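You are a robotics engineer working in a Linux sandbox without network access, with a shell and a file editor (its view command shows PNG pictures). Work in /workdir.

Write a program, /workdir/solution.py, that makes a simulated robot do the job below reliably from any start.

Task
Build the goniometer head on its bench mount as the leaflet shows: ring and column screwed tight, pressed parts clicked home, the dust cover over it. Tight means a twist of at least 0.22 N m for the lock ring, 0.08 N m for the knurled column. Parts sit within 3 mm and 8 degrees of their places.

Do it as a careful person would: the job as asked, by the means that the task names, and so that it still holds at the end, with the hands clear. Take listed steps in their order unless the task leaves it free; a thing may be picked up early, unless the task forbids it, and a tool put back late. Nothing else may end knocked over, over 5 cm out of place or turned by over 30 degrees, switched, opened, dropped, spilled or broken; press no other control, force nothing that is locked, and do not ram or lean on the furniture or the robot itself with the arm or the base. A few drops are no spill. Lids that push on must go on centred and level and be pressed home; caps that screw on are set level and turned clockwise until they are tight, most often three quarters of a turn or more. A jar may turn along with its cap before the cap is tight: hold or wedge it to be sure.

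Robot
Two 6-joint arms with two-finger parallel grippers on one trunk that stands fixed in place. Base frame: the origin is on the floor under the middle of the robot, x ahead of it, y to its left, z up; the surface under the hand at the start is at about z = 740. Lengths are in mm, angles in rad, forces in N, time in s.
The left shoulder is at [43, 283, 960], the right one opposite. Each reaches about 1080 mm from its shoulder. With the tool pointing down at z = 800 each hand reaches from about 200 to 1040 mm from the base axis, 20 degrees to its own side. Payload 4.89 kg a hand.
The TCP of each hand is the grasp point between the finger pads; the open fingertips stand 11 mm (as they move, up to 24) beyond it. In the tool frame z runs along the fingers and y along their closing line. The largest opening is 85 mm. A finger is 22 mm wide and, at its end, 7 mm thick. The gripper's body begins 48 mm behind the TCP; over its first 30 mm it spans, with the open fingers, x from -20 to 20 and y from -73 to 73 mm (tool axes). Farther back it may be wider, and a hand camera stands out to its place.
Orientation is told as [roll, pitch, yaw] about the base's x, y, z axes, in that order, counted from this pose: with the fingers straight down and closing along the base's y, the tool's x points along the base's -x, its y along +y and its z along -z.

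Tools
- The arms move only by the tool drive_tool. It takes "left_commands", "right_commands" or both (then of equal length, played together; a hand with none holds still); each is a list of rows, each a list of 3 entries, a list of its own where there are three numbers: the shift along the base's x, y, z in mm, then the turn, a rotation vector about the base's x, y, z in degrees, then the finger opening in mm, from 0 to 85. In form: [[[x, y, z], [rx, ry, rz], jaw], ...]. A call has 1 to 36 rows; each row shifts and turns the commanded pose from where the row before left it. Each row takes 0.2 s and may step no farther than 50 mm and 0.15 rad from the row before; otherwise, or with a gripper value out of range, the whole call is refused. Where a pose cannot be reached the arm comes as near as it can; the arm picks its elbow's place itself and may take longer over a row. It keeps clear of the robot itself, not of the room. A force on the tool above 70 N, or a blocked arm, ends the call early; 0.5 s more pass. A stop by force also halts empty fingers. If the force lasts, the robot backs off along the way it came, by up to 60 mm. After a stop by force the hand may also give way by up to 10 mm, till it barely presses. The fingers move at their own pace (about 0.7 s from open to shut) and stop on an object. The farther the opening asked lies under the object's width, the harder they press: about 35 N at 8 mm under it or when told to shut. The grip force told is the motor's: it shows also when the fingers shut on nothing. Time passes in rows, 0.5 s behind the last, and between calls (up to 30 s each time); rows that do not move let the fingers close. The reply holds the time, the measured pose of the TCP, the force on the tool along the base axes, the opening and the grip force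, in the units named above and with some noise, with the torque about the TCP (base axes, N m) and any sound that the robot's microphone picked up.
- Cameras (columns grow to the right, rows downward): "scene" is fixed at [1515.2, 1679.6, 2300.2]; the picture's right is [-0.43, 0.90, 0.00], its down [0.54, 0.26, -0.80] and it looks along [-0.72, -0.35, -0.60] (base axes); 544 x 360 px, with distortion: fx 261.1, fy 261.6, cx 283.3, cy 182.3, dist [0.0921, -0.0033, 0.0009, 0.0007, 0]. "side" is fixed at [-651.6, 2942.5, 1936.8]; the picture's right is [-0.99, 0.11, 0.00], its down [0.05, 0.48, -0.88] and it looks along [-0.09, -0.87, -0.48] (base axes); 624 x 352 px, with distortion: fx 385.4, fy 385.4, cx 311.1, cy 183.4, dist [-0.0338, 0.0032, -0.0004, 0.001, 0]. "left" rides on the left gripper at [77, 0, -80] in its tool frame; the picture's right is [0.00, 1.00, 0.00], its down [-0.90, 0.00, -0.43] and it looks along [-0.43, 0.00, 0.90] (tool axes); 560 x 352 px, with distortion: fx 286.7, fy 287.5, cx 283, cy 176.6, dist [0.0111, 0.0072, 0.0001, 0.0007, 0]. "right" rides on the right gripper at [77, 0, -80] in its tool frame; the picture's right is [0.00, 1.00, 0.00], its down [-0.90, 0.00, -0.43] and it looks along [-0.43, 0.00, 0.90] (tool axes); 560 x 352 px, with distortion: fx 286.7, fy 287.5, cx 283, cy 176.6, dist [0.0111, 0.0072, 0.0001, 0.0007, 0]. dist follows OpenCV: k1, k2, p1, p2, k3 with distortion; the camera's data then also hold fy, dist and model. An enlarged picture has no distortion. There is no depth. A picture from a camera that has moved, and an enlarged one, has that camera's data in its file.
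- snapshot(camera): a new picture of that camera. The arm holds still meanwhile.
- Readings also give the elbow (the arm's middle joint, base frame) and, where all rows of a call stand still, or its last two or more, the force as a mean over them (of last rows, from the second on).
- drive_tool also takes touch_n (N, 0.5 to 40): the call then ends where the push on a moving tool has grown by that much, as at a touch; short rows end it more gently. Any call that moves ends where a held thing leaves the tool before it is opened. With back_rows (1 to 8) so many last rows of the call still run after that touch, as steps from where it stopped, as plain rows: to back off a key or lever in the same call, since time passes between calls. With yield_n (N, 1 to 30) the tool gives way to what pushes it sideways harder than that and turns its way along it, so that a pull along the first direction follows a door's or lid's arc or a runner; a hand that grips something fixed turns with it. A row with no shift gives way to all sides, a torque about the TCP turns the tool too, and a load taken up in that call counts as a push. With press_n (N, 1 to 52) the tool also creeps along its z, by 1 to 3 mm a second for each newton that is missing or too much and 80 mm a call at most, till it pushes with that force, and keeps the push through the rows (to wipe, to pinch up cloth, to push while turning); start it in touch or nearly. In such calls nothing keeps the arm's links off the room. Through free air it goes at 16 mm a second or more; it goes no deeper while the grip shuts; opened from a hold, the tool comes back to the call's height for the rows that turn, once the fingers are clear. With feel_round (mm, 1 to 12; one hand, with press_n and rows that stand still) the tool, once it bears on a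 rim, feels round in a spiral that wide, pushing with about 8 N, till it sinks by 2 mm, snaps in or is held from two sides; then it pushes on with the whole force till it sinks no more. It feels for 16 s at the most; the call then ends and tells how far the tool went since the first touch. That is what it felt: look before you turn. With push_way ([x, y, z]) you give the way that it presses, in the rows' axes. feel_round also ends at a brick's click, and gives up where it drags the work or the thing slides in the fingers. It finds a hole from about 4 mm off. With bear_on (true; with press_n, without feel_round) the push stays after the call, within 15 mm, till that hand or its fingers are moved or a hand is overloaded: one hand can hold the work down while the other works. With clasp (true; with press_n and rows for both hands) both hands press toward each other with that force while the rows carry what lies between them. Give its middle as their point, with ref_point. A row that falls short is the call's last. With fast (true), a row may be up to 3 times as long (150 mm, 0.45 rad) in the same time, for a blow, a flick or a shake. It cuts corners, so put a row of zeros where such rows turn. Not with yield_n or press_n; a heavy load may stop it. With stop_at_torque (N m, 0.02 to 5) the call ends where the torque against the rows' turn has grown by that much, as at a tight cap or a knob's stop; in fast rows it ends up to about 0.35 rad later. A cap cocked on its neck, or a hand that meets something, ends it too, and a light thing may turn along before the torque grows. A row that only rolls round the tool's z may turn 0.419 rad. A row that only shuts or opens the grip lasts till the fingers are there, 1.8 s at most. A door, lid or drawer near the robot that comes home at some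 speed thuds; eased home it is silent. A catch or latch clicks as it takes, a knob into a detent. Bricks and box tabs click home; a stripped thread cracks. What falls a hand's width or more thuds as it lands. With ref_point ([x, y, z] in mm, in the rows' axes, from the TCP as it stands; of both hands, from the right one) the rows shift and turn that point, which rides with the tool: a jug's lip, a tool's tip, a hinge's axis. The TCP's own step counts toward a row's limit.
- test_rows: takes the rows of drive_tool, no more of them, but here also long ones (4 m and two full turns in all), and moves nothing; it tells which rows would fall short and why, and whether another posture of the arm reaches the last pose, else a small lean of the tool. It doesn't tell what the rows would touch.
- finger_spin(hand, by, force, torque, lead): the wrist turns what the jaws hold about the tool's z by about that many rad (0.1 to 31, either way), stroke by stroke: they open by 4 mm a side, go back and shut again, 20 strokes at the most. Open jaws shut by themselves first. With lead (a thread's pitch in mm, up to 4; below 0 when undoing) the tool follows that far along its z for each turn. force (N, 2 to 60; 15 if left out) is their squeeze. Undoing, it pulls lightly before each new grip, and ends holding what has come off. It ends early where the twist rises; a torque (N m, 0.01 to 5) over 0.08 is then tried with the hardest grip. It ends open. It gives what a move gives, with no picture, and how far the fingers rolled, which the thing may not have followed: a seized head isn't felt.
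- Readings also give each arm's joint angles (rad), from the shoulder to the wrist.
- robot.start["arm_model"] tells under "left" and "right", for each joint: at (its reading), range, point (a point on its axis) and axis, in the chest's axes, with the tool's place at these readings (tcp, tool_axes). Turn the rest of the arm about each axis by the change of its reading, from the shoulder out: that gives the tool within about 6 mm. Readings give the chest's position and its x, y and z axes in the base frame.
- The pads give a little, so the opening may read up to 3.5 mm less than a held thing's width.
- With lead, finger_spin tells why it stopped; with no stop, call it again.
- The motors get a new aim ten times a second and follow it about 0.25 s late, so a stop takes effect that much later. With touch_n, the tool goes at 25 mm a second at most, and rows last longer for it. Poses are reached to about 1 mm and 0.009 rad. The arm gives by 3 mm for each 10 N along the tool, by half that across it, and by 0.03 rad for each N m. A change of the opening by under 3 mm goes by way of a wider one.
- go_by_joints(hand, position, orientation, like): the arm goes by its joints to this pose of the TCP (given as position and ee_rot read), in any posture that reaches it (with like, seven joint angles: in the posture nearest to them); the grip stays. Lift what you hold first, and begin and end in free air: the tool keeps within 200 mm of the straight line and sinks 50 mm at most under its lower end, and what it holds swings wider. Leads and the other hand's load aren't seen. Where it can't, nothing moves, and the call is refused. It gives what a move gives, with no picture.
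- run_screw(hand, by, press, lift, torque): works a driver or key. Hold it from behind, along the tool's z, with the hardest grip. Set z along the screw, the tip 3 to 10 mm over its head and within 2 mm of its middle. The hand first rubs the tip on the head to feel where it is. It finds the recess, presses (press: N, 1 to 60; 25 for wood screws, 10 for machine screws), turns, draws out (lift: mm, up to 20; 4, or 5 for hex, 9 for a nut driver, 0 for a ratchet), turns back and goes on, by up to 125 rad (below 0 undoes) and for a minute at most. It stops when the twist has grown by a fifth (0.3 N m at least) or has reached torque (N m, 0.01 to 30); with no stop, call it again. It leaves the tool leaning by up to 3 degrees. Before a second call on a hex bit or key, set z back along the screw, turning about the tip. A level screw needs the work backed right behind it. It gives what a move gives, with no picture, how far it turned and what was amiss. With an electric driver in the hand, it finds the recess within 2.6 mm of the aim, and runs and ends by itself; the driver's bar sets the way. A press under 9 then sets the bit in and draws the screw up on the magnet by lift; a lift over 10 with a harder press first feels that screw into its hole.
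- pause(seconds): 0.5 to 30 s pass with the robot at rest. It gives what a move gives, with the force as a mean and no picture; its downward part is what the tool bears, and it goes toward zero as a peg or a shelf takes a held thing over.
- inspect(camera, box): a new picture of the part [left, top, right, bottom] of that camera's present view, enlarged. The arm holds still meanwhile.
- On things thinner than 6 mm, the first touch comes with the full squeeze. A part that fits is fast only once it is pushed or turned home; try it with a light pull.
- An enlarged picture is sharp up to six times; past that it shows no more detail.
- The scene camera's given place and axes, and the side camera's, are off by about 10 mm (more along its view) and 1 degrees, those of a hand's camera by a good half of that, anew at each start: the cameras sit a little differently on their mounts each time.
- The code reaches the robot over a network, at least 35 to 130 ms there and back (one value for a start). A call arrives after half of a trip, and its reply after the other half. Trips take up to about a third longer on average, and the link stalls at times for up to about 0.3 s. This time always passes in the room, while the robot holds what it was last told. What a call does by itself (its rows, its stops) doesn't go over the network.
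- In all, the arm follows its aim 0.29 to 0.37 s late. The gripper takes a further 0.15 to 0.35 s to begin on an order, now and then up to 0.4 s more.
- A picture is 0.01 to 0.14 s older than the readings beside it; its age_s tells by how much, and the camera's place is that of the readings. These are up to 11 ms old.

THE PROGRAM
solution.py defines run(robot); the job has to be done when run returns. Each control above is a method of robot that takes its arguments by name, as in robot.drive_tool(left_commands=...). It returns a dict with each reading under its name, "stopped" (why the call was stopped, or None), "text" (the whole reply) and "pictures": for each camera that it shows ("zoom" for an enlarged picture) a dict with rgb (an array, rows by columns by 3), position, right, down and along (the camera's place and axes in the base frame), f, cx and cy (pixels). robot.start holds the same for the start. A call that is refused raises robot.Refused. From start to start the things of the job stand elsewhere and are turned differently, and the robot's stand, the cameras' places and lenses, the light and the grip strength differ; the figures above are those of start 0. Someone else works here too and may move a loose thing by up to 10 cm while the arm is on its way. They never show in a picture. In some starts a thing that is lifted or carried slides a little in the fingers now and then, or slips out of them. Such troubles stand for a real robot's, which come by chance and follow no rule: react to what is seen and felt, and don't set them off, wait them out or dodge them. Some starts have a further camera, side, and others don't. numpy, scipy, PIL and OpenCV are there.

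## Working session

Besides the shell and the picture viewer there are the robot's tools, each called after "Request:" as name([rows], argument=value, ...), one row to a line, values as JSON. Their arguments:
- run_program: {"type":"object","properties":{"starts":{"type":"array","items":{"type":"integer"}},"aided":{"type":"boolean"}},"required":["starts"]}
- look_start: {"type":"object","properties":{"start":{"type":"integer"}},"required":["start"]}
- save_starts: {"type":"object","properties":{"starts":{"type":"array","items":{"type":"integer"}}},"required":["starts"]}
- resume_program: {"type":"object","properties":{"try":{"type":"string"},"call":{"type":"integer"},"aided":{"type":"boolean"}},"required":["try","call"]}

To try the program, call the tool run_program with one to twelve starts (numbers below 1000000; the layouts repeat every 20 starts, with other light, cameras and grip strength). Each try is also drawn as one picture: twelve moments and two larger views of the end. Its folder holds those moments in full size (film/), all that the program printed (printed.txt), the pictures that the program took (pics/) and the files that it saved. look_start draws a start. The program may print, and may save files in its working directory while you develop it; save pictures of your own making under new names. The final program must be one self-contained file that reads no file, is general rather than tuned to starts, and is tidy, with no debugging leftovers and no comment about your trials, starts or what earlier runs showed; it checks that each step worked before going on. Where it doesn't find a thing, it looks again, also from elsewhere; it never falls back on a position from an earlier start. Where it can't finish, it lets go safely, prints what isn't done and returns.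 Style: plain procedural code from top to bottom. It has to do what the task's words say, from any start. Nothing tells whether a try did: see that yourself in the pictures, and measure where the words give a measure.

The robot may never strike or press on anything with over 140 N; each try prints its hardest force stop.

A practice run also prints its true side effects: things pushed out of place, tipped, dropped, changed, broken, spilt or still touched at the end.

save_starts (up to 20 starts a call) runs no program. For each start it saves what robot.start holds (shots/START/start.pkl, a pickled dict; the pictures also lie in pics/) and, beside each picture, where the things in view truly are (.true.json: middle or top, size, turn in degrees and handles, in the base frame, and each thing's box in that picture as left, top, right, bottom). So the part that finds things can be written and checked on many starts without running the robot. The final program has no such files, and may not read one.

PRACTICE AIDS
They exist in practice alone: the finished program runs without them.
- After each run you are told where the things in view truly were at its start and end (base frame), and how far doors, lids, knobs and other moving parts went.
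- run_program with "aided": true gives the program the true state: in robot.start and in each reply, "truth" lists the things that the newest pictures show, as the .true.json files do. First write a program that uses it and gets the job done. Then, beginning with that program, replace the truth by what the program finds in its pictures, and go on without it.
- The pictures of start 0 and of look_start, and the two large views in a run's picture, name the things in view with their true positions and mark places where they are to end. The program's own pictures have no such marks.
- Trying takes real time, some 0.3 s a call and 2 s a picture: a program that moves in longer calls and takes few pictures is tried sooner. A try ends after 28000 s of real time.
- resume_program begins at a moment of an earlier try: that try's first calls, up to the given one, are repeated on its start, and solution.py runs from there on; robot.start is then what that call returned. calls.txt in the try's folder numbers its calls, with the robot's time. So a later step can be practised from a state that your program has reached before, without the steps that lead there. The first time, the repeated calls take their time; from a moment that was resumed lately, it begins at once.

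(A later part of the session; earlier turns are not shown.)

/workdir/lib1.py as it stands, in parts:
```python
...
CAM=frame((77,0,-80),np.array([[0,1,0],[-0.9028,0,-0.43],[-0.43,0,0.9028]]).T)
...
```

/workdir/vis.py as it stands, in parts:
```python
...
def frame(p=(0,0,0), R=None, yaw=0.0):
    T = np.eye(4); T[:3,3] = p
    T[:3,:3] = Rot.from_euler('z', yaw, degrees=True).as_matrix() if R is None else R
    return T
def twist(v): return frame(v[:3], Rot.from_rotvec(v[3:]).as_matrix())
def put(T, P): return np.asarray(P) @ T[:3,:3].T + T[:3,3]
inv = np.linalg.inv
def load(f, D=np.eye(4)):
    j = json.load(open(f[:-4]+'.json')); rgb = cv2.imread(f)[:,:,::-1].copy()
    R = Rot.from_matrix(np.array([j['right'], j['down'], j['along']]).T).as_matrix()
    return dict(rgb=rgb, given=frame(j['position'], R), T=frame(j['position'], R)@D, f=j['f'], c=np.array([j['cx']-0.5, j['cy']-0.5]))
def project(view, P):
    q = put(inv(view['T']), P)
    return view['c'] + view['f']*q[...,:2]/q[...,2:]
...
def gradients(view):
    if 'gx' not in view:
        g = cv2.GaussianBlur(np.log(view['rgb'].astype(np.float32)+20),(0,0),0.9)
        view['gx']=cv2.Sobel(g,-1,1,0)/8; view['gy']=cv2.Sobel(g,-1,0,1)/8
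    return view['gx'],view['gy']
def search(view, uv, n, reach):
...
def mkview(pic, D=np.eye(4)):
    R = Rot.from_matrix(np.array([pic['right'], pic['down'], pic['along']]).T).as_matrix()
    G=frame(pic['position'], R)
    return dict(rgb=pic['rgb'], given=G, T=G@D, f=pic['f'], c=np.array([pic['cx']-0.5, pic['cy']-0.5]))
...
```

View /workdir/v/a.png

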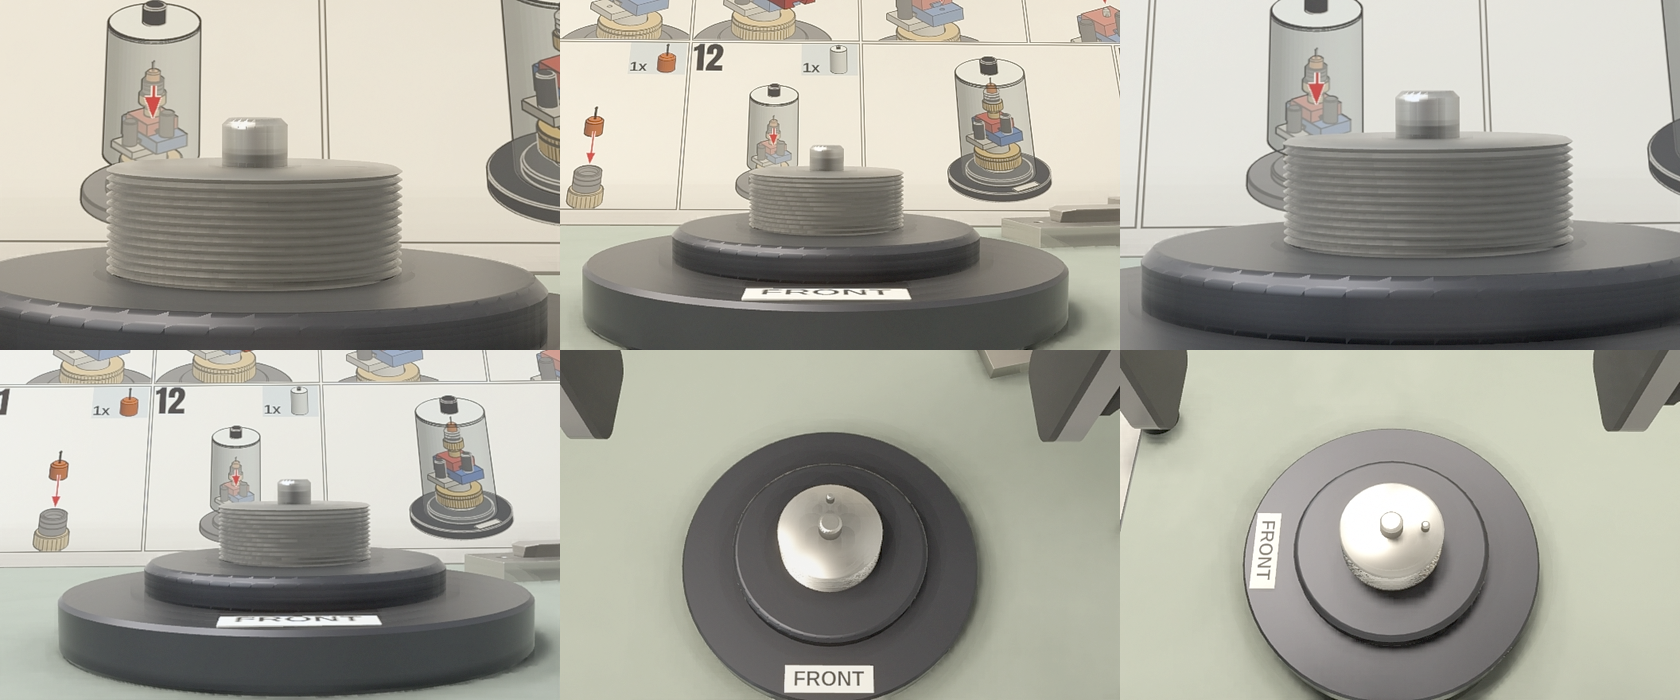

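```bash
cd /workdir; cat >> vis.py <<'EOF'

def lathe(*profile, x=0.0, y=0.0): return ('round', np.array(profile,float), np.array([x,y,0.0]))
def hull(pts): return ('flat', np.array(pts,float), None)
def box(x0,x1,y0,y1,z0,z1): return hull([(x,y,z) for x in (x0,x1) for y in (y0,y1) for z in (z0,z1)])
def circle(r,z,x=0.0,y=0.0): return ('mark', np.array([(r,z)],float), np.array([x,y,0.0]))
def line(a,b): return ('line', np.array([a,b],float), None)
def build(*pieces, step=1.0):
    P,D,G,hulls,cones,names=[],[],[],[],[],[]
    def add_line(a,b):
        n=max(2,int(np.linalg.norm(b-a)/step)); s=(np.arange(n)+0.5)/n
        P.append(a+s[:,None]*(b-a)); D.append(np.tile((b-a)/np.linalg.norm(b-a),(n,1))); G.append(np.full(n,len(names))); names.append(('L',a,b))
    for kind,data,at in pieces:
        if kind in ('round','mark'):
            for r,z in data:
                n=max(16,int(2*np.pi*r/step)); a=np.arange(n)*2*np.pi/n
                P.append(at+np.c_[r*np.cos(a),r*np.sin(a),0*a+z]); D.append(np.c_[-np.sin(a),np.cos(a),0*a]); G.append(np.full(n,len(names))); names.append(('C',at,r,z))
            a=np.arange(24)*np.pi/12
            for (r0,z0),(r1,z1) in zip(data,data[1:]):
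                if z1>z0:
                    cones.append((at,r0,z0,r1,z1))
                    eq=ConvexHull(np.vstack([at+np.c_[r*np.cos(a),r*np.sin(a),0*a+z] for r,z in ((r0,z0),(r1,z1))])).equations
                    hulls.append(np.unique(eq.round(5),axis=0))
        elif kind=='line': add_line(*data)
        else:
            h=ConvexHull(data); hulls.append(np.unique(h.equations.round(5),axis=0))
            for i,(tri,near) in enumerate(zip(h.simplices,h.neighbors)):
                for k,j in enumerate(near):
                    if j>i and h.equations[i,:3]@h.equations[j,:3]<0.995: add_line(*data[np.delete(tri,k)])
    return dict(P=np.vstack(P),D=np.vstack(D),G=np.concatenate(G),hulls=hulls,cones=cones,names=names,step=step)
def hidden(hulls,P,eye,shrink=0.03):
    out=np.zeros(len(P),bool); d=eye-P
    for eq in hulls:
        a=P@eq[:,:3].T+eq[:,3]+shrink; b=d@eq[:,:3].T
        t=-a/np.where(np.abs(b)<1e-9,1e-9,b)
        out|=np.where(b<0,t,0).max(1).clip(0)<np.where(b>=0,t,1).min(1)
    return out
def outline(model,eye):
    P,D,G=[model['P']],[model['D']],[model['G']]
    for i,(at,r0,z0,r1,z1) in enumerate(model['cones']):
        e=eye-at; c=(r0+(r1-r0)/(z1-z0)*(e[2]-z0))/max(np.hypot(e[0],e[1]),1e-6)
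        if abs(c)<0.9 and z1-z0>1.5:
            n=max(2,int((z1-z0)/model['step'])); s=((np.arange(n)+0.5)/n)[:,None]
            for a in np.arctan2(e[1],e[0])+np.array([-1,1])*np.arccos(c):
                p,q=at+[r0*np.cos(a),r0*np.sin(a),z0],at+[r1*np.cos(a),r1*np.sin(a),z1]
                P.append(p+s*(q-p)); D.append(np.tile((q-p)/np.linalg.norm(q-p),(n,1))); G.append(np.full(n,1000+i))
    P,D,G=np.vstack(P),np.vstack(D),np.concatenate(G)
    ok=~hidden(model['hulls'],P,eye)
    return P[ok],D[ok],G[ok]
def measure(model,T,view,reach):
    """edge offsets (mm) with the world direction that each one measures"""
    eye=view['T'][:3,3]
    P,D,G=outline(model,put(inv(T),eye)); W=put(T,P); D=D@T[:3,:3].T
    uv=project(view,W); h,w=view['rgb'].shape[:2]
    N=np.cross(D,W-eye); size=np.linalg.norm(N,axis=1); dist=np.linalg.norm(W-eye,axis=1)
    ok=(uv>3).all(1)&(uv<(w-4,h-4)).all(1)&(size>0.25*dist)
    for hulls,B in view.get('blockers',()): ok&=~hidden(hulls,put(inv(B),W),put(inv(B),eye))
    W,uv,G,N=W[ok],uv[ok],G[ok],N[ok]/size[ok,None]
    if len(W)<5: return np.zeros((0,3)),np.zeros((0,3)),np.zeros(0),np.zeros(0),np.zeros(0,int)
    n=(N@view['T'][:3,:3])[:,:2]; k=np.linalg.norm(n,axis=1); n=n/k[:,None]
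    mm=put(inv(view['T']),W)[:,2]/view['f']*k
    off,s=search(view,uv,n,max(1.5,reach/np.median(mm)))
    return W,N,off*mm,s,G
def fit(model,T,views,reaches=(3,2,1.2,0.8,0.5,0.35,0.35),slack=(20,20,20,1,1,1),centre=None):
    T0=T.copy(); stiff=0.3/np.array(slack,float)
    for reach in reaches:
        W,N,e,s,G=(np.concatenate(a) for a in zip(*[measure(model,T,v,reach) for v in views]))
        if len(W)<10: return T,0.0
        c=put(T,model['P'].mean(0)); J=np.c_[N,np.cross(W-c,N)]
        gone=np.r_[c-put(T0,model['P'].mean(0)),Rot.from_matrix(T[:3,:3]@T0[:3,:3].T).as_rotvec()]
        x=np.zeros(6)
        for k in range(5):
            w=np.minimum(s/0.03,1)/(1+((e-J@x)/(reach*(0.6 if k==0 else 0.3)))**2)
            x=np.linalg.solve(J.T@(J*w[:,None])+np.diag(stiff**2),J.T@(w*e)-stiff**2*gone)
        T=frame(c)@twist(x)@frame(-c)@T
    return T,float(np.mean(np.minimum(s/0.03,1)*np.exp(-0.5*((e-J@x)/(0.5*reach))**2)))
def draw(model,T,view,k=2,gamma=0.7,flip=True):
    m=cv2.resize((255*(view['rgb'][:,:,::-1]/255.)**gamma).astype(np.uint8),None,fx=k,fy=k,interpolation=cv2.INTER_CUBIC)
    W,N,e,s,G=measure(model,T,view,0.35)
    for (u,v),g in zip(project(view,W),s):
        cv2.circle(m,(int((u+0.5)*k*16-8),int((v+0.5)*k*16-8)),16,(0,255,0) if g>0.015 else (255,0,255),-1,cv2.LINE_AA,4)
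    return m[::-1,::-1].copy() if flip else m
def report(model,pairs,reach=0.6):
    acc={}
    for T,view in pairs:
        W,N,e,s,G=measure(model,T,view,reach); P=put(inv(T),W); N=N@T[:3,:3]
        for g in np.unique(G):
            k=G==g; acc.setdefault(g,[]).append(np.c_[P[k],N[k],e[k],s[k]])
    for g in sorted(acc):
        A=np.vstack(acc[g]); P,N,e,s=A[:,:3],A[:,3:6],A[:,6],A[:,7]
        nm=model['names'][g] if g<1000 else ('S',)+model['cones'][g-1000]
        if nm[0]=='L': J=N
        else:
            r=P-nm[1]; r[:,2]=0; r/=np.linalg.norm(r,axis=1)[:,None]; J=np.c_[(N*r).sum(1),N[:,2]]
        x=np.zeros(J.shape[1])
        for k in range(8):
            w=np.minimum(s/0.03,1)/(1+((e-J@x)/0.12)**2)
            x=np.linalg.solve(J.T@(J*w[:,None])+0.2*np.eye(len(x)),J.T@(w*e))
        if len(e)>12: print(' ',*nm,'n',len(e),'s %.3f'%np.median(s),'good %.2f'%w.mean(),'d',x)
EOF
cat > cal1.py <<'EOF'
from vis import *
import pickle
from lib1 import CAM
from scipy.optimize import least_squares
MOUNT=build(lathe((55,0),(55,11.3),(54.3,12),(35,12),(35,19),(34,20),(17.8,20),(17.8,31.6),(4,32),(4,37),(3,38)),lathe((1.5,32),(1.5,35.4),(0.9,36),x=12))
L=pickle.load(open('runs/007_start16/log.pkl','rb'))
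M0=frame((620,-30,748)); res={}
allp=[]
for h in ('right','left'):
    Ls=[l for l in L if l['hand']==h]; out=[]
    for a,b in zip(Ls[::2],Ls[1::2]):
        vs=[mkview(a['pic']),mkview(b['pic'])]
        T,s=fit(MOUNT,M0,vs[:1] if a['tag']!='side' else vs[1:],(10,7,5,3,2,1.2,0.8))
        T,s=fit(MOUNT,T,vs,(1.2,0.8,0.5,0.35,0.35))
        allp+= [(T,v) for v in vs]
        out.append((inv(vs[1]['given'])@T,vs[1]['given'],b[h]@CAM,s))
    for which in (1,2):
        def r(x):
            D=twist(x[:6]); M=frame(x[6:9])
            return np.concatenate([np.r_[put(o[which]@D@o[0],(0,0,28))-put(M,(0,0,28)), 30*(o[which]@D@o[0])[:2,2]] for o in out])
        x=least_squares(r,np.r_[np.zeros(6),620,-30,748]).x; e=r(x).reshape(-1,5)
        print(h,which,x[:3],np.degrees(x[3:6]),x[6:],'rms',e.std(0))
        if h=='right': print(np.c_[e[:,:3],np.degrees(e[:,3:]/30),[o[3] for o in out]].T)
report(MOUNT,allp)
EOF
python3 cal1.py
```

```text
right 1 [-1.47  4.93 -6.18] [-0.06 -0.3  -0.4 ] [619.7  -29.93 749.19] rms [0.3  0.35 1.04 0.17 0.16]
[[-0.64 -0.26  0.51  0.35 -0.14 -0.06 -0.3   0.06 -0.64  0.04 -0.14 -0.13  0.27  0.26  0.13  0.24  0.11 -0.16  0.29  0.23]
 [-0.01 -0.27 -0.11 -0.22 -0.29  0.5   0.06  0.81  0.22  0.4  -0.27 -0.08  0.21 -0.81  0.51 -0.18  0.04 -0.17 -0.19 -0.16]
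 [ 1.93  0.9  -0.14 -0.93  0.81 -1.12 -0.92 -1.63 -0.76 -1.07  0.26  0.64  0.73 -1.3   2.13  0.73 -0.03  0.91 -0.64 -0.49]
 [ 0.61  0.57 -0.15 -0.09  0.41  0.13 -0.14  0.06 -0.09  0.1   0.49  0.24 -0.09 -0.06 -0.1  -0.45 -0.1   0.62 -0.25 -0.39]
 [ 0.07  0.05  0.39 -0.14  0.35 -0.24 -0.04 -0.35 -0.23 -0.15  0.02 -0.31 -0.59  0.13 -0.81 -0.37 -0.51  0.05  0.07  0.13]
 [ 0.56  0.56  0.54  0.54  0.56  0.51  0.53  0.5   0.52  0.51  0.6   0.57  0.56  0.55  0.58  0.55  0.58  0.56  0.45  0.51]]
right 2 [-1.35  4.99 -6.23] [-0.08 -0.31 -0.39] [620.04 -29.52 749.29] rms [0.33 0.4  1.09 0.17 0.16]
[[-0.6  -0.37  0.43  0.46 -0.28 -0.27 -0.    0.05 -0.58  0.1  -0.17 -0.2   0.21  0.18  0.3   0.19  0.09 -0.23  0.67  0.  ]
 [-0.17  0.01 -0.09 -0.24 -0.52  0.51  0.19  1.17  0.24  0.18  0.01 -0.1  -0.08 -0.75  0.53 -0.11 -0.25 -0.19 -0.09 -0.25]
 [ 1.83  0.98  0.01 -1.04  0.86 -1.07 -0.83 -1.73 -0.97 -0.76  0.43  0.45  0.63 -1.53  2.15  0.91  0.19  1.1  -0.99 -0.61]
 [ 0.64  0.64 -0.09 -0.07  0.42  0.22 -0.12  0.1   0.01  0.13  0.59  0.29 -0.05  0.01 -0.1  -0.39 -0.09  0.68 -0.22 -0.37]
 [ 0.07  0.06  0.38 -0.14  0.36 -0.25 -0.06 -0.36 -0.18 -0.09  0.01 -0.32 -0.58  0.19 -0.76 -0.37 -0.52  0.1   0.06  0.16]
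 [ 0.56  0.56  0.54  0.54  0.56  0.51  0.53  0.5   0.52  0.51  0.6   0.57  0.56  0.55  0.58  0.55  0.58  0.56  0.45  0.51]]
left 1 [  3.12   1.12 -11.19] [-0.05  0.2   0.3 ] [620.71 -29.91 749.08] rms [0.44 0.46 1.11 0.17 0.15]
left 2 [  3.11   1.13 -11.18] [-0.1   0.21  0.3 ] [620.   -29.98 748.91] rms [0.39 0.49 1.1  0.17 0.15]
  C [0. 0. 0.] 55.0 0.0 n 3395 s 0.150 good 0.27 d [-0.02  0.49]
  C [0. 0. 0.] 55.0 11.3 n 13655 s 0.303 good 0.46 d [-0.04 -0.11]
  C [0. 0. 0.] 54.3 12.0 n 14097 s 0.312 good 0.55 d [-0.03  0.11]
  C [0. 0. 0.] 35.0 12.0 n 4009 s 0.228 good 0.40 d [0.01 0.02]
  C [0. 0. 0.] 35.0 19.0 n 12049 s 0.192 good 0.38 d [ 0.15 -0.41]
  C [0. 0. 0.] 34.0 20.0 n 12345 s 0.170 good 0.32 d [0.04 0.01]
  C [0. 0. 0.] 17.8 20.0 n 3674 s 0.575 good 0.51 d [ 0.02 -0.41]
  C [0. 0. 0.] 17.8 31.6 n 8651 s 0.361 good 0.51 d [0.06 0.14]
  C [0. 0. 0.] 4.0 32.0 n 1058 s 0.143 good 0.59 d [-0.01  0.16]
  C [0. 0. 0.] 4.0 37.0 n 1892 s 0.165 good 0.50 d [-0.04 -0.02]
  C [0. 0. 0.] 3.0 38.0 n 1424 s 0.121 good 0.37 d [-0.01  0.05]
  C [12.  0.  0.] 1.5 32.0 n 650 s 0.123 good 0.30 d [ 0.01 -0.11]
  C [12.  0.  0.] 1.5 35.4 n 1178 s 0.078 good 0.24 d [-0.05 -0.27]
  C [12.  0.  0.] 0.9 36.0 n 1216 s 0.054 good 0.22 d [ 0.04 -0.17]
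  S [0. 0. 0.] 55.0 0.0 55.0 11.3 n 803 s 0.240 good 0.36 d [-0.02  0.  ]
  S [0. 0. 0.] 35.0 12.0 35.0 19.0 n 779 s 0.171 good 0.35 d [ 0.23 -0.  ]
  S [0. 0. 0.] 17.8 20.0 17.8 31.6 n 1672 s 0.598 good 0.59 d [0.08 0.  ]
  S [0. 0. 0.] 4.0 32.0 4.0 37.0 n 760 s 0.174 good 0.55 d [-0.04  0.  ]
  S [12.  0.  0.] 1.5 32.0 1.5 35.4 n 410 s 0.086 good 0.27 d [-0.09 -0.  ]
```

```bash
cd /workdir; cat > cal2.py <<'EOF'
from vis import *
import pickle
MOUNT=build(lathe((55,0),(55,11.3),(54.3,12),(35.2,12),(35.2,18.8),(34,20),(17.85,20),(17.85,31.6),(4,32),(4,37),(3,38)),lathe((1.45,32),(1.45,35.2),(0.9,35.9),x=12))
L=pickle.load(open('runs/007_start16/log.pkl','rb'))
M0=frame((620,-30,748)); ims=[]
Ls=[l for l in L if l['hand']=='right']
for i in (7,14):
    vs=[mkview(Ls[2*i]['pic']),mkview(Ls[2*i+1]['pic'])]
    T,s=fit(MOUNT,M0,vs[:1],(10,7,5,3,2,1.2,0.8))
    T,s=fit(MOUNT,T,vs,(1.2,0.8,0.5,0.35,0.35))
    ims.append(np.hstack([draw(MOUNT,T,v,k=1.6) for v in vs]))
for i in range(20):
    vs=[mkview(Ls[2*i]['pic']),mkview(Ls[2*i+1]['pic'])]
    T,s=fit(MOUNT,M0,vs[:1],(10,7,5,3,2,1.2,0.8))
    o=[]
    for v in vs:
        T2,s=fit(MOUNT,T,[v],(1.2,0.8,0.5,0.35,0.35,0.25,0.25)); o.append(np.r_[put(inv(v['T'])@T2,(0,0,28)),np.degrees(T2[:2,2]),s,v['f']])
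    print(i,*o)
cv2.imwrite('v/a.png',np.vstack(ims))
EOF
python3 cal2.py
```

```text
0 [  2.91  -3.1  303.63   0.54  -0.39   0.44 887.9 ] [   2.82   -3.15  303.81    0.82   -0.47    0.61 1704.5 ]
1 [  1.95  -1.69 204.48   0.6   -0.43   0.45 591.9 ] [   1.96   -1.77  204.89    0.88   -0.58    0.69 1708.  ]
2 [  2.1   -3.14 204.71  -0.46  -0.31   0.43 591.9 ] [   2.05   -3.27  203.87    1.05   -0.29    0.64 1706.8 ]
3 [  2.44  -4.43 206.    -0.03  -0.46   0.45 591.9 ] [   2.39   -4.32  203.99    0.22   -0.6     0.62 1708.  ]
4 [  2.12  -2.72 205.67  -0.01  -0.31   0.42 591.9 ] [   1.93   -2.72  204.47    0.4     0.97    0.59 1706.8 ]
5 [  2.88  -4.57 205.36   0.51  -0.09   0.41 591.9 ] [   2.8    -4.78  203.56   -0.54    1.04    0.6  1704.5 ]
6 [  2.26  -4.33 206.     0.34   0.07   0.45 591.9 ] [   2.2    -4.3   204.66    0.45    0.23    0.55 1704.5 ]
7 [  3.81  -6.36 307.53   0.47  -0.35   0.39 888.3 ] [   3.72   -6.65  306.76    0.55    0.54    0.52 1708.  ]
8 [  2.57  -3.74 205.78   0.22   0.1    0.41 591.9 ] [   2.53   -3.93  205.55   -0.51    1.08    0.68 1706.8 ]
9 [  2.3   -5.01 165.9    0.53  -0.23   0.39 474.4 ] [   2.29   -5.01  164.74    0.26    0.22    0.66 1706.8 ]
10 [  2.51  -4.13 164.75   0.6   -0.44   0.52 473.2 ] [   2.49   -4.2   164.62    0.03   -0.58    0.75 1706.8 ]
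11 [  2.19  -5.43 203.35   0.04  -0.66   0.5  591.9 ] [   2.15   -5.44  203.53    0.09   -1.09    0.67 1708.  ]
12 [  1.54  -4.97 204.24  -0.52  -0.71   0.48 591.9 ] [   1.55   -5.02  204.35   -1.     -0.52    0.66 1704.5 ]
13 [  1.96  -5.41 207.04  -0.52   0.12   0.47 591.9 ] [   1.92   -5.21  204.93   -0.66   -0.31    0.63 1704.5 ]
14 [  2.34  -4.71 307.25  -0.84  -0.38   0.39 883.4 ] [   2.42   -4.95  304.44   -0.4    -0.92    0.62 1708.  ]
15 [  1.94  -3.6  204.27  -0.76  -0.13   0.47 591.9 ] [   1.95   -3.61  204.37   -1.12    0.59    0.61 1704.5 ]
16 [  2.78  -4.29 165.55  -0.49  -0.67   0.51 473.2 ] [   2.76   -4.34  165.39   -0.46   -0.06    0.75 1706.8 ]
17 [  2.36  -4.2  204.36   0.58  -0.45   0.45 591.9 ] [   2.33   -4.26  204.76    0.84   -0.57    0.69 1706.8 ]
18 [  2.58  -4.9  258.2    0.02  -0.48   0.37 738.  ] [   2.66   -5.21  255.24   -0.43   -0.43    0.52 1704.5 ]
19 [   0.65   -6.72  296.25    2.83    0.22    0.32 1704.5 ] [  0.54  -6.55 292.07   2.99   1.84   0.23 890.8 ]
```

View /workdir/v/a.png

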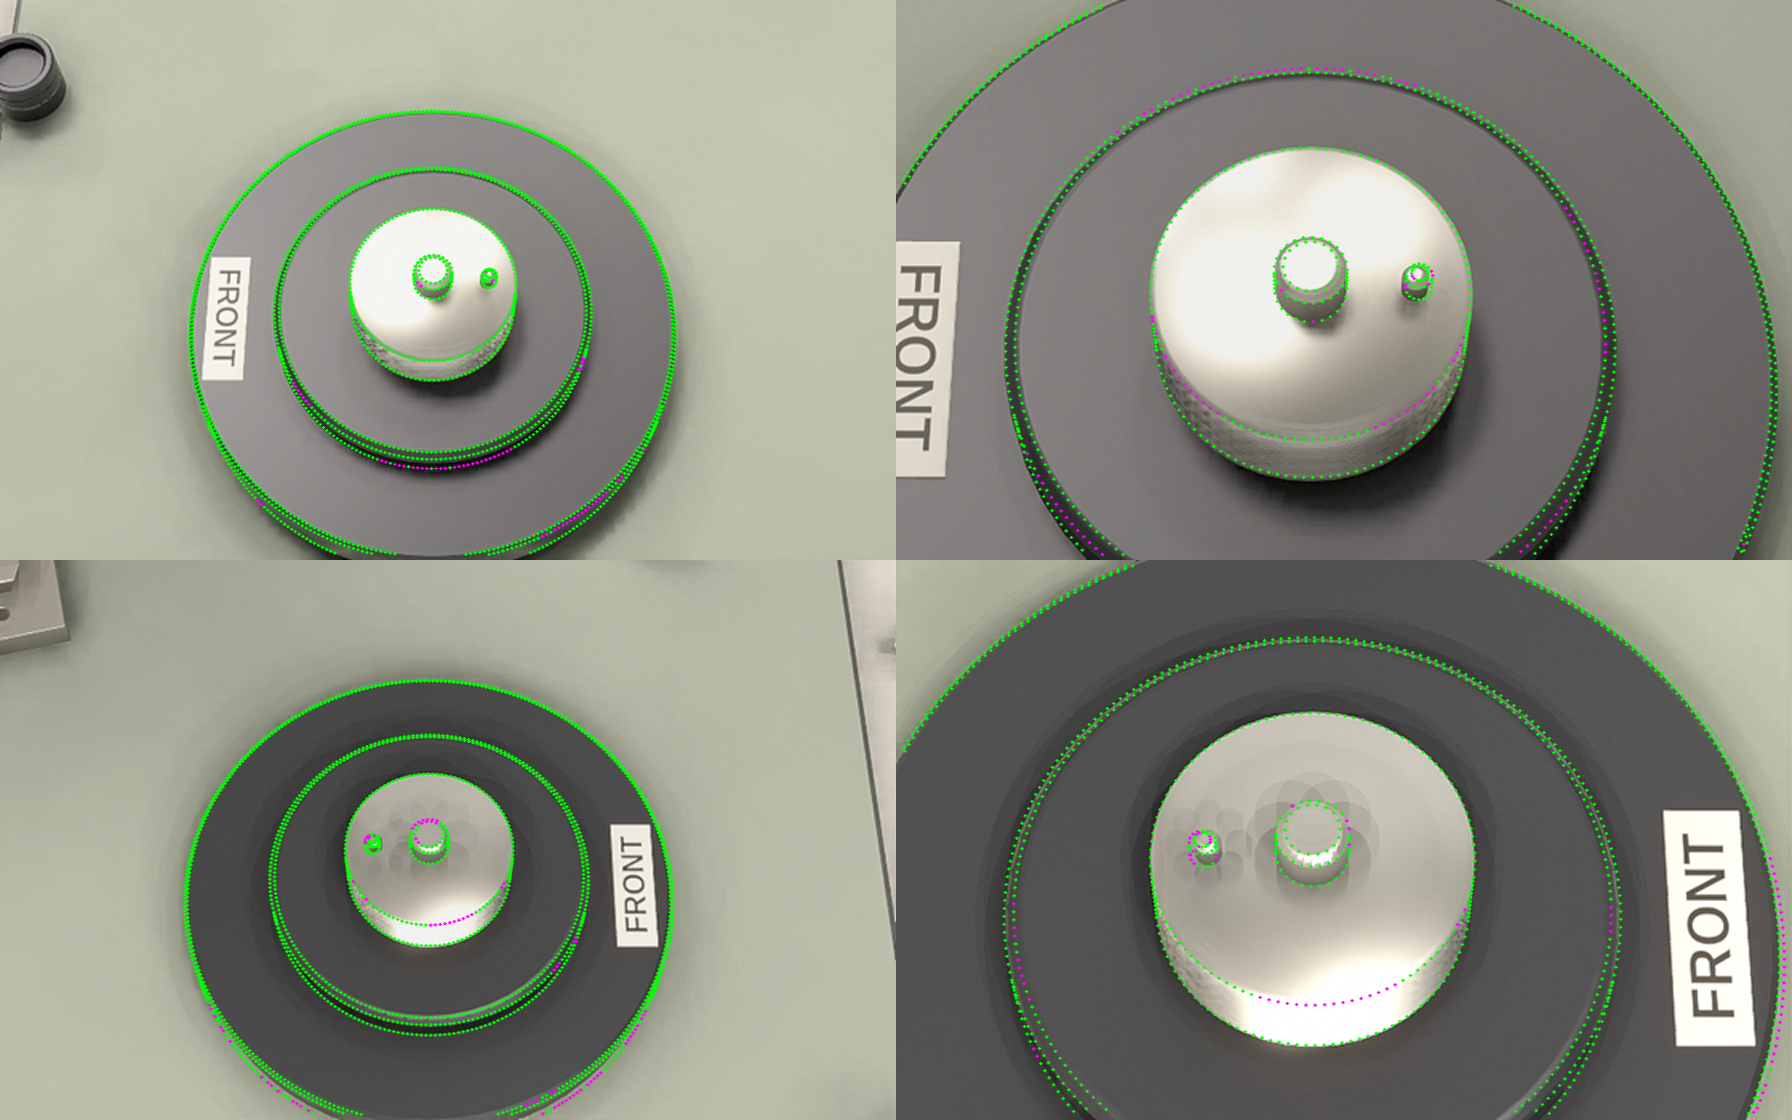

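```bash
cd /workdir; python3 - <<'EOF'
s=open('vis.py').read()
s=s.replace("""        g = cv2.GaussianBlur(np.log(view['rgb'].astype(np.float32)+20),(0,0),0.9)
        view['gx']=cv2.Sobel(g,-1,1,0)/8; view['gy']=cv2.Sobel(g,-1,0,1)/8""","""        g = cv2.GaussianBlur(view['rgb'].astype(np.float32),(0,0),0.8)
        level = 8*(cv2.GaussianBlur(g,(0,0),6)+20)
        view['gx']=cv2.Sobel(g,-1,1,0)/level; view['gy']=cv2.Sobel(g,-1,0,1)/level""")
open('vis.py','w').write(s)
EOF
cat > cal1.py <<'EOF'
from vis import *
import pickle
from lib1 import CAM
from scipy.optimize import least_squares
MOUNT=build(lathe((55,0),(55,11.2),(54.2,12),(35.2,12),(35.2,18.6),(34,20),(17.9,20),(17.9,31.6),(4,32),(4,37),(3,38)),lathe((1.45,32),(1.45,35.2),(0.9,35.9),x=12))
L=pickle.load(open('runs/007_start16/log.pkl','rb'))
M0=frame((620,-30,748)); res={}
allp=[]
for h in ('right','left'):
    Ls=[l for l in L if l['hand']==h]; out=[]
    for a,b in zip(Ls[::2],Ls[1::2]):
        vs=[mkview(a['pic']),mkview(b['pic'])]
        if a['tag']=='side': vs=vs[::-1]
        T,s=fit(MOUNT,M0,vs[:1],(10,7,5,3,2,1.2,0.8),slack=(20,20,20,.01,.01,.01))
        T,s=fit(MOUNT,T,vs[1:],(1.2,0.8,0.5,0.35,0.35),slack=(20,20,20,.01,.01,.01))
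        allp+= [(T,v) for v in vs[1:]]
        out.append((inv(vs[1]['given'])@T,vs[1]['given'],b[h]@CAM,s,b['joints']))
    for which in (1,2):
        def r(x,k=0.25):
            D=twist(x[:6]); M=frame(x[6:9])
            return np.concatenate([(put(o[0],(0,0,28))-put(inv(o[which]@D)@M,(0,0,28)))*(1,1,k) for o in out]+[x[3:6]*20])
        x=least_squares(r,np.r_[np.zeros(6),620,-30,748]).x; e=r(x,1)[:-3].reshape(-1,3)
        print(h,which,x[:3],np.degrees(x[3:6]),x[6:],'rms',e.std(0),e.mean(0))
        print(e.T)
report(MOUNT,allp)
EOF
python3 cal1.py
```

```text
right 1 [-1.59  4.44 -4.58] [ 0.04 -0.3   0.03] [619.72 -30.17 747.35] rms [0.09 0.12 0.82] [-0.  0. -0.]
[[ 0.07 -0.15  0.02  0.05  0.02  0.01  0.19 -0.11  0.   -0.1  -0.12 -0.1   0.15  0.15  0.01  0.   -0.02 -0.02 -0.07  0.02]
 [ 0.03  0.06 -0.26  0.11  0.14 -0.1   0.01 -0.15  0.12  0.05 -0.03  0.07 -0.16  0.09  0.02  0.11 -0.21  0.16  0.05 -0.1 ]
 [-1.64 -0.05  0.49 -0.14  0.03  1.28  0.57  0.94  1.12  0.52  0.14  0.01  0.01  0.29 -1.45  0.21  0.3   0.09 -1.13 -1.59]]
right 2 [-1.46  4.43 -4.47] [ 0.02 -0.31  0.01] [620.05 -29.75 747.25] rms [0.11 0.13 0.81] [-0.  0. -0.]
[[-0.09  0.13  0.04  0.02 -0.05  0.21 -0.13 -0.11 -0.05 -0.17  0.16 -0.15  0.11  0.1   0.2  -0.07 -0.02 -0.05  0.02 -0.08]
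 [ 0.   -0.01 -0.39  0.16 -0.09 -0.1   0.21  0.08 -0.03 -0.04  0.01 -0.04  0.05 -0.06 -0.01  0.16  0.15  0.17 -0.06 -0.16]
 [-1.55 -0.18  0.29  0.05 -0.15  1.21  0.62  1.16  1.28  0.13 -0.04  0.15  0.21  0.43 -1.49  0.01  0.21 -0.13 -0.55 -1.65]]
left 1 [ 3.27  1.17 -9.55] [ 0.09  0.18 -0.01] [620.84 -29.73 747.8 ] rms [0.14 0.12 0.76] [-0.  0.  0.]
[[ 0.1   0.14  0.    0.04 -0.1  -0.09  0.29 -0.3  -0.17  0.12 -0.04 -0.09  0.03 -0.13  0.1  -0.07 -0.15  0.    0.15  0.16]
 [ 0.02  0.13  0.05 -0.04 -0.15  0.01 -0.19 -0.04 -0.37  0.12 -0.02  0.02  0.12  0.13  0.09  0.07  0.04 -0.08  0.01  0.08]
 [-1.81 -0.19  0.3  -0.24  0.12  0.21  0.76  2.02  0.42  0.53  0.09 -0.09 -0.19  0.08 -1.51 -0.18  0.11  0.05 -0.73  0.25]]
left 2 [ 3.25  1.1  -9.34] [ 0.06  0.19 -0.01] [620.1  -29.82 747.37] rms [0.13 0.14 0.74] [0. 0. 0.]
[[ 0.19  0.08 -0.02  0.02  0.06 -0.07  0.11 -0.01 -0.03  0.12 -0.01 -0.    0.26 -0.14  0.04 -0.14  0.18 -0.2  -0.24 -0.2 ]
 [-0.03  0.17 -0.12  0.01 -0.1   0.14  0.07  0.08 -0.22  0.07  0.11 -0.09 -0.15  0.11  0.21  0.01 -0.01 -0.02 -0.36  0.12]
 [-1.58 -0.18  0.15 -0.25  0.1   0.32  0.76  1.96  0.32  0.52  0.05 -0.11 -0.4  -0.16 -1.52 -0.14 -0.02 -0.03 -0.56  0.77]]
  C [0. 0. 0.] 55.0 0.0 n 40 s 0.239 good 0.29 d [-0.27 -0.03]
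  C [0. 0. 0.] 55.0 11.2 n 1175 s 0.329 good 0.58 d [-0.07  0.12]
  C [0. 0. 0.] 54.2 12.0 n 1349 s 0.322 good 0.68 d [ 0.07 -0.05]
  C [0. 0. 0.] 35.2 12.0 n 551 s 0.172 good 0.45 d [ 0.02 -0.01]
  C [0. 0. 0.] 35.2 18.6 n 3547 s 0.297 good 0.64 d [ 0.02 -0.23]
  C [0. 0. 0.] 34.0 20.0 n 4059 s 0.228 good 0.33 d [ 0.04 -0.02]
  C [0. 0. 0.] 17.9 20.0 n 1669 s 0.517 good 0.78 d [-0.   -0.04]
  C [0. 0. 0.] 17.9 31.6 n 4317 s 0.327 good 0.64 d [0.03 0.06]
  C [0. 0. 0.] 4.0 32.0 n 523 s 0.100 good 0.60 d [0.   0.19]
  C [0. 0. 0.] 4.0 37.0 n 947 s 0.187 good 0.74 d [-0.02 -0.  ]
  C [0. 0. 0.] 3.0 38.0 n 712 s 0.169 good 0.48 d [0.06 0.13]
  C [12.  0.  0.] 1.45 32.0 n 324 s 0.107 good 0.33 d [0.07 0.1 ]
  C [12.  0.  0.] 1.45 35.2 n 575 s 0.130 good 0.33 d [-0.09 -0.35]
  C [12.  0.  0.] 0.9 35.9 n 608 s 0.079 good 0.35 d [ 0.1  -0.29]
  S [0. 0. 0.] 55.0 0.0 55.0 11.2 n 33 s 0.243 good 0.35 d [-0.04  0.  ]
  S [0. 0. 0.] 35.2 12.0 35.2 18.6 n 206 s 0.264 good 0.71 d [0.04 0.  ]
  S [0. 0. 0.] 17.9 20.0 17.9 31.6 n 836 s 0.524 good 0.83 d [-0.03 -0.  ]
  S [0. 0. 0.] 4.0 32.0 4.0 37.0 n 380 s 0.184 good 0.75 d [-0.05 -0.  ]
  S [12.  0.  0.] 1.45 32.0 1.45 35.2 n 204 s 0.150 good 0.32 d [-0.12  0.  ]
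```

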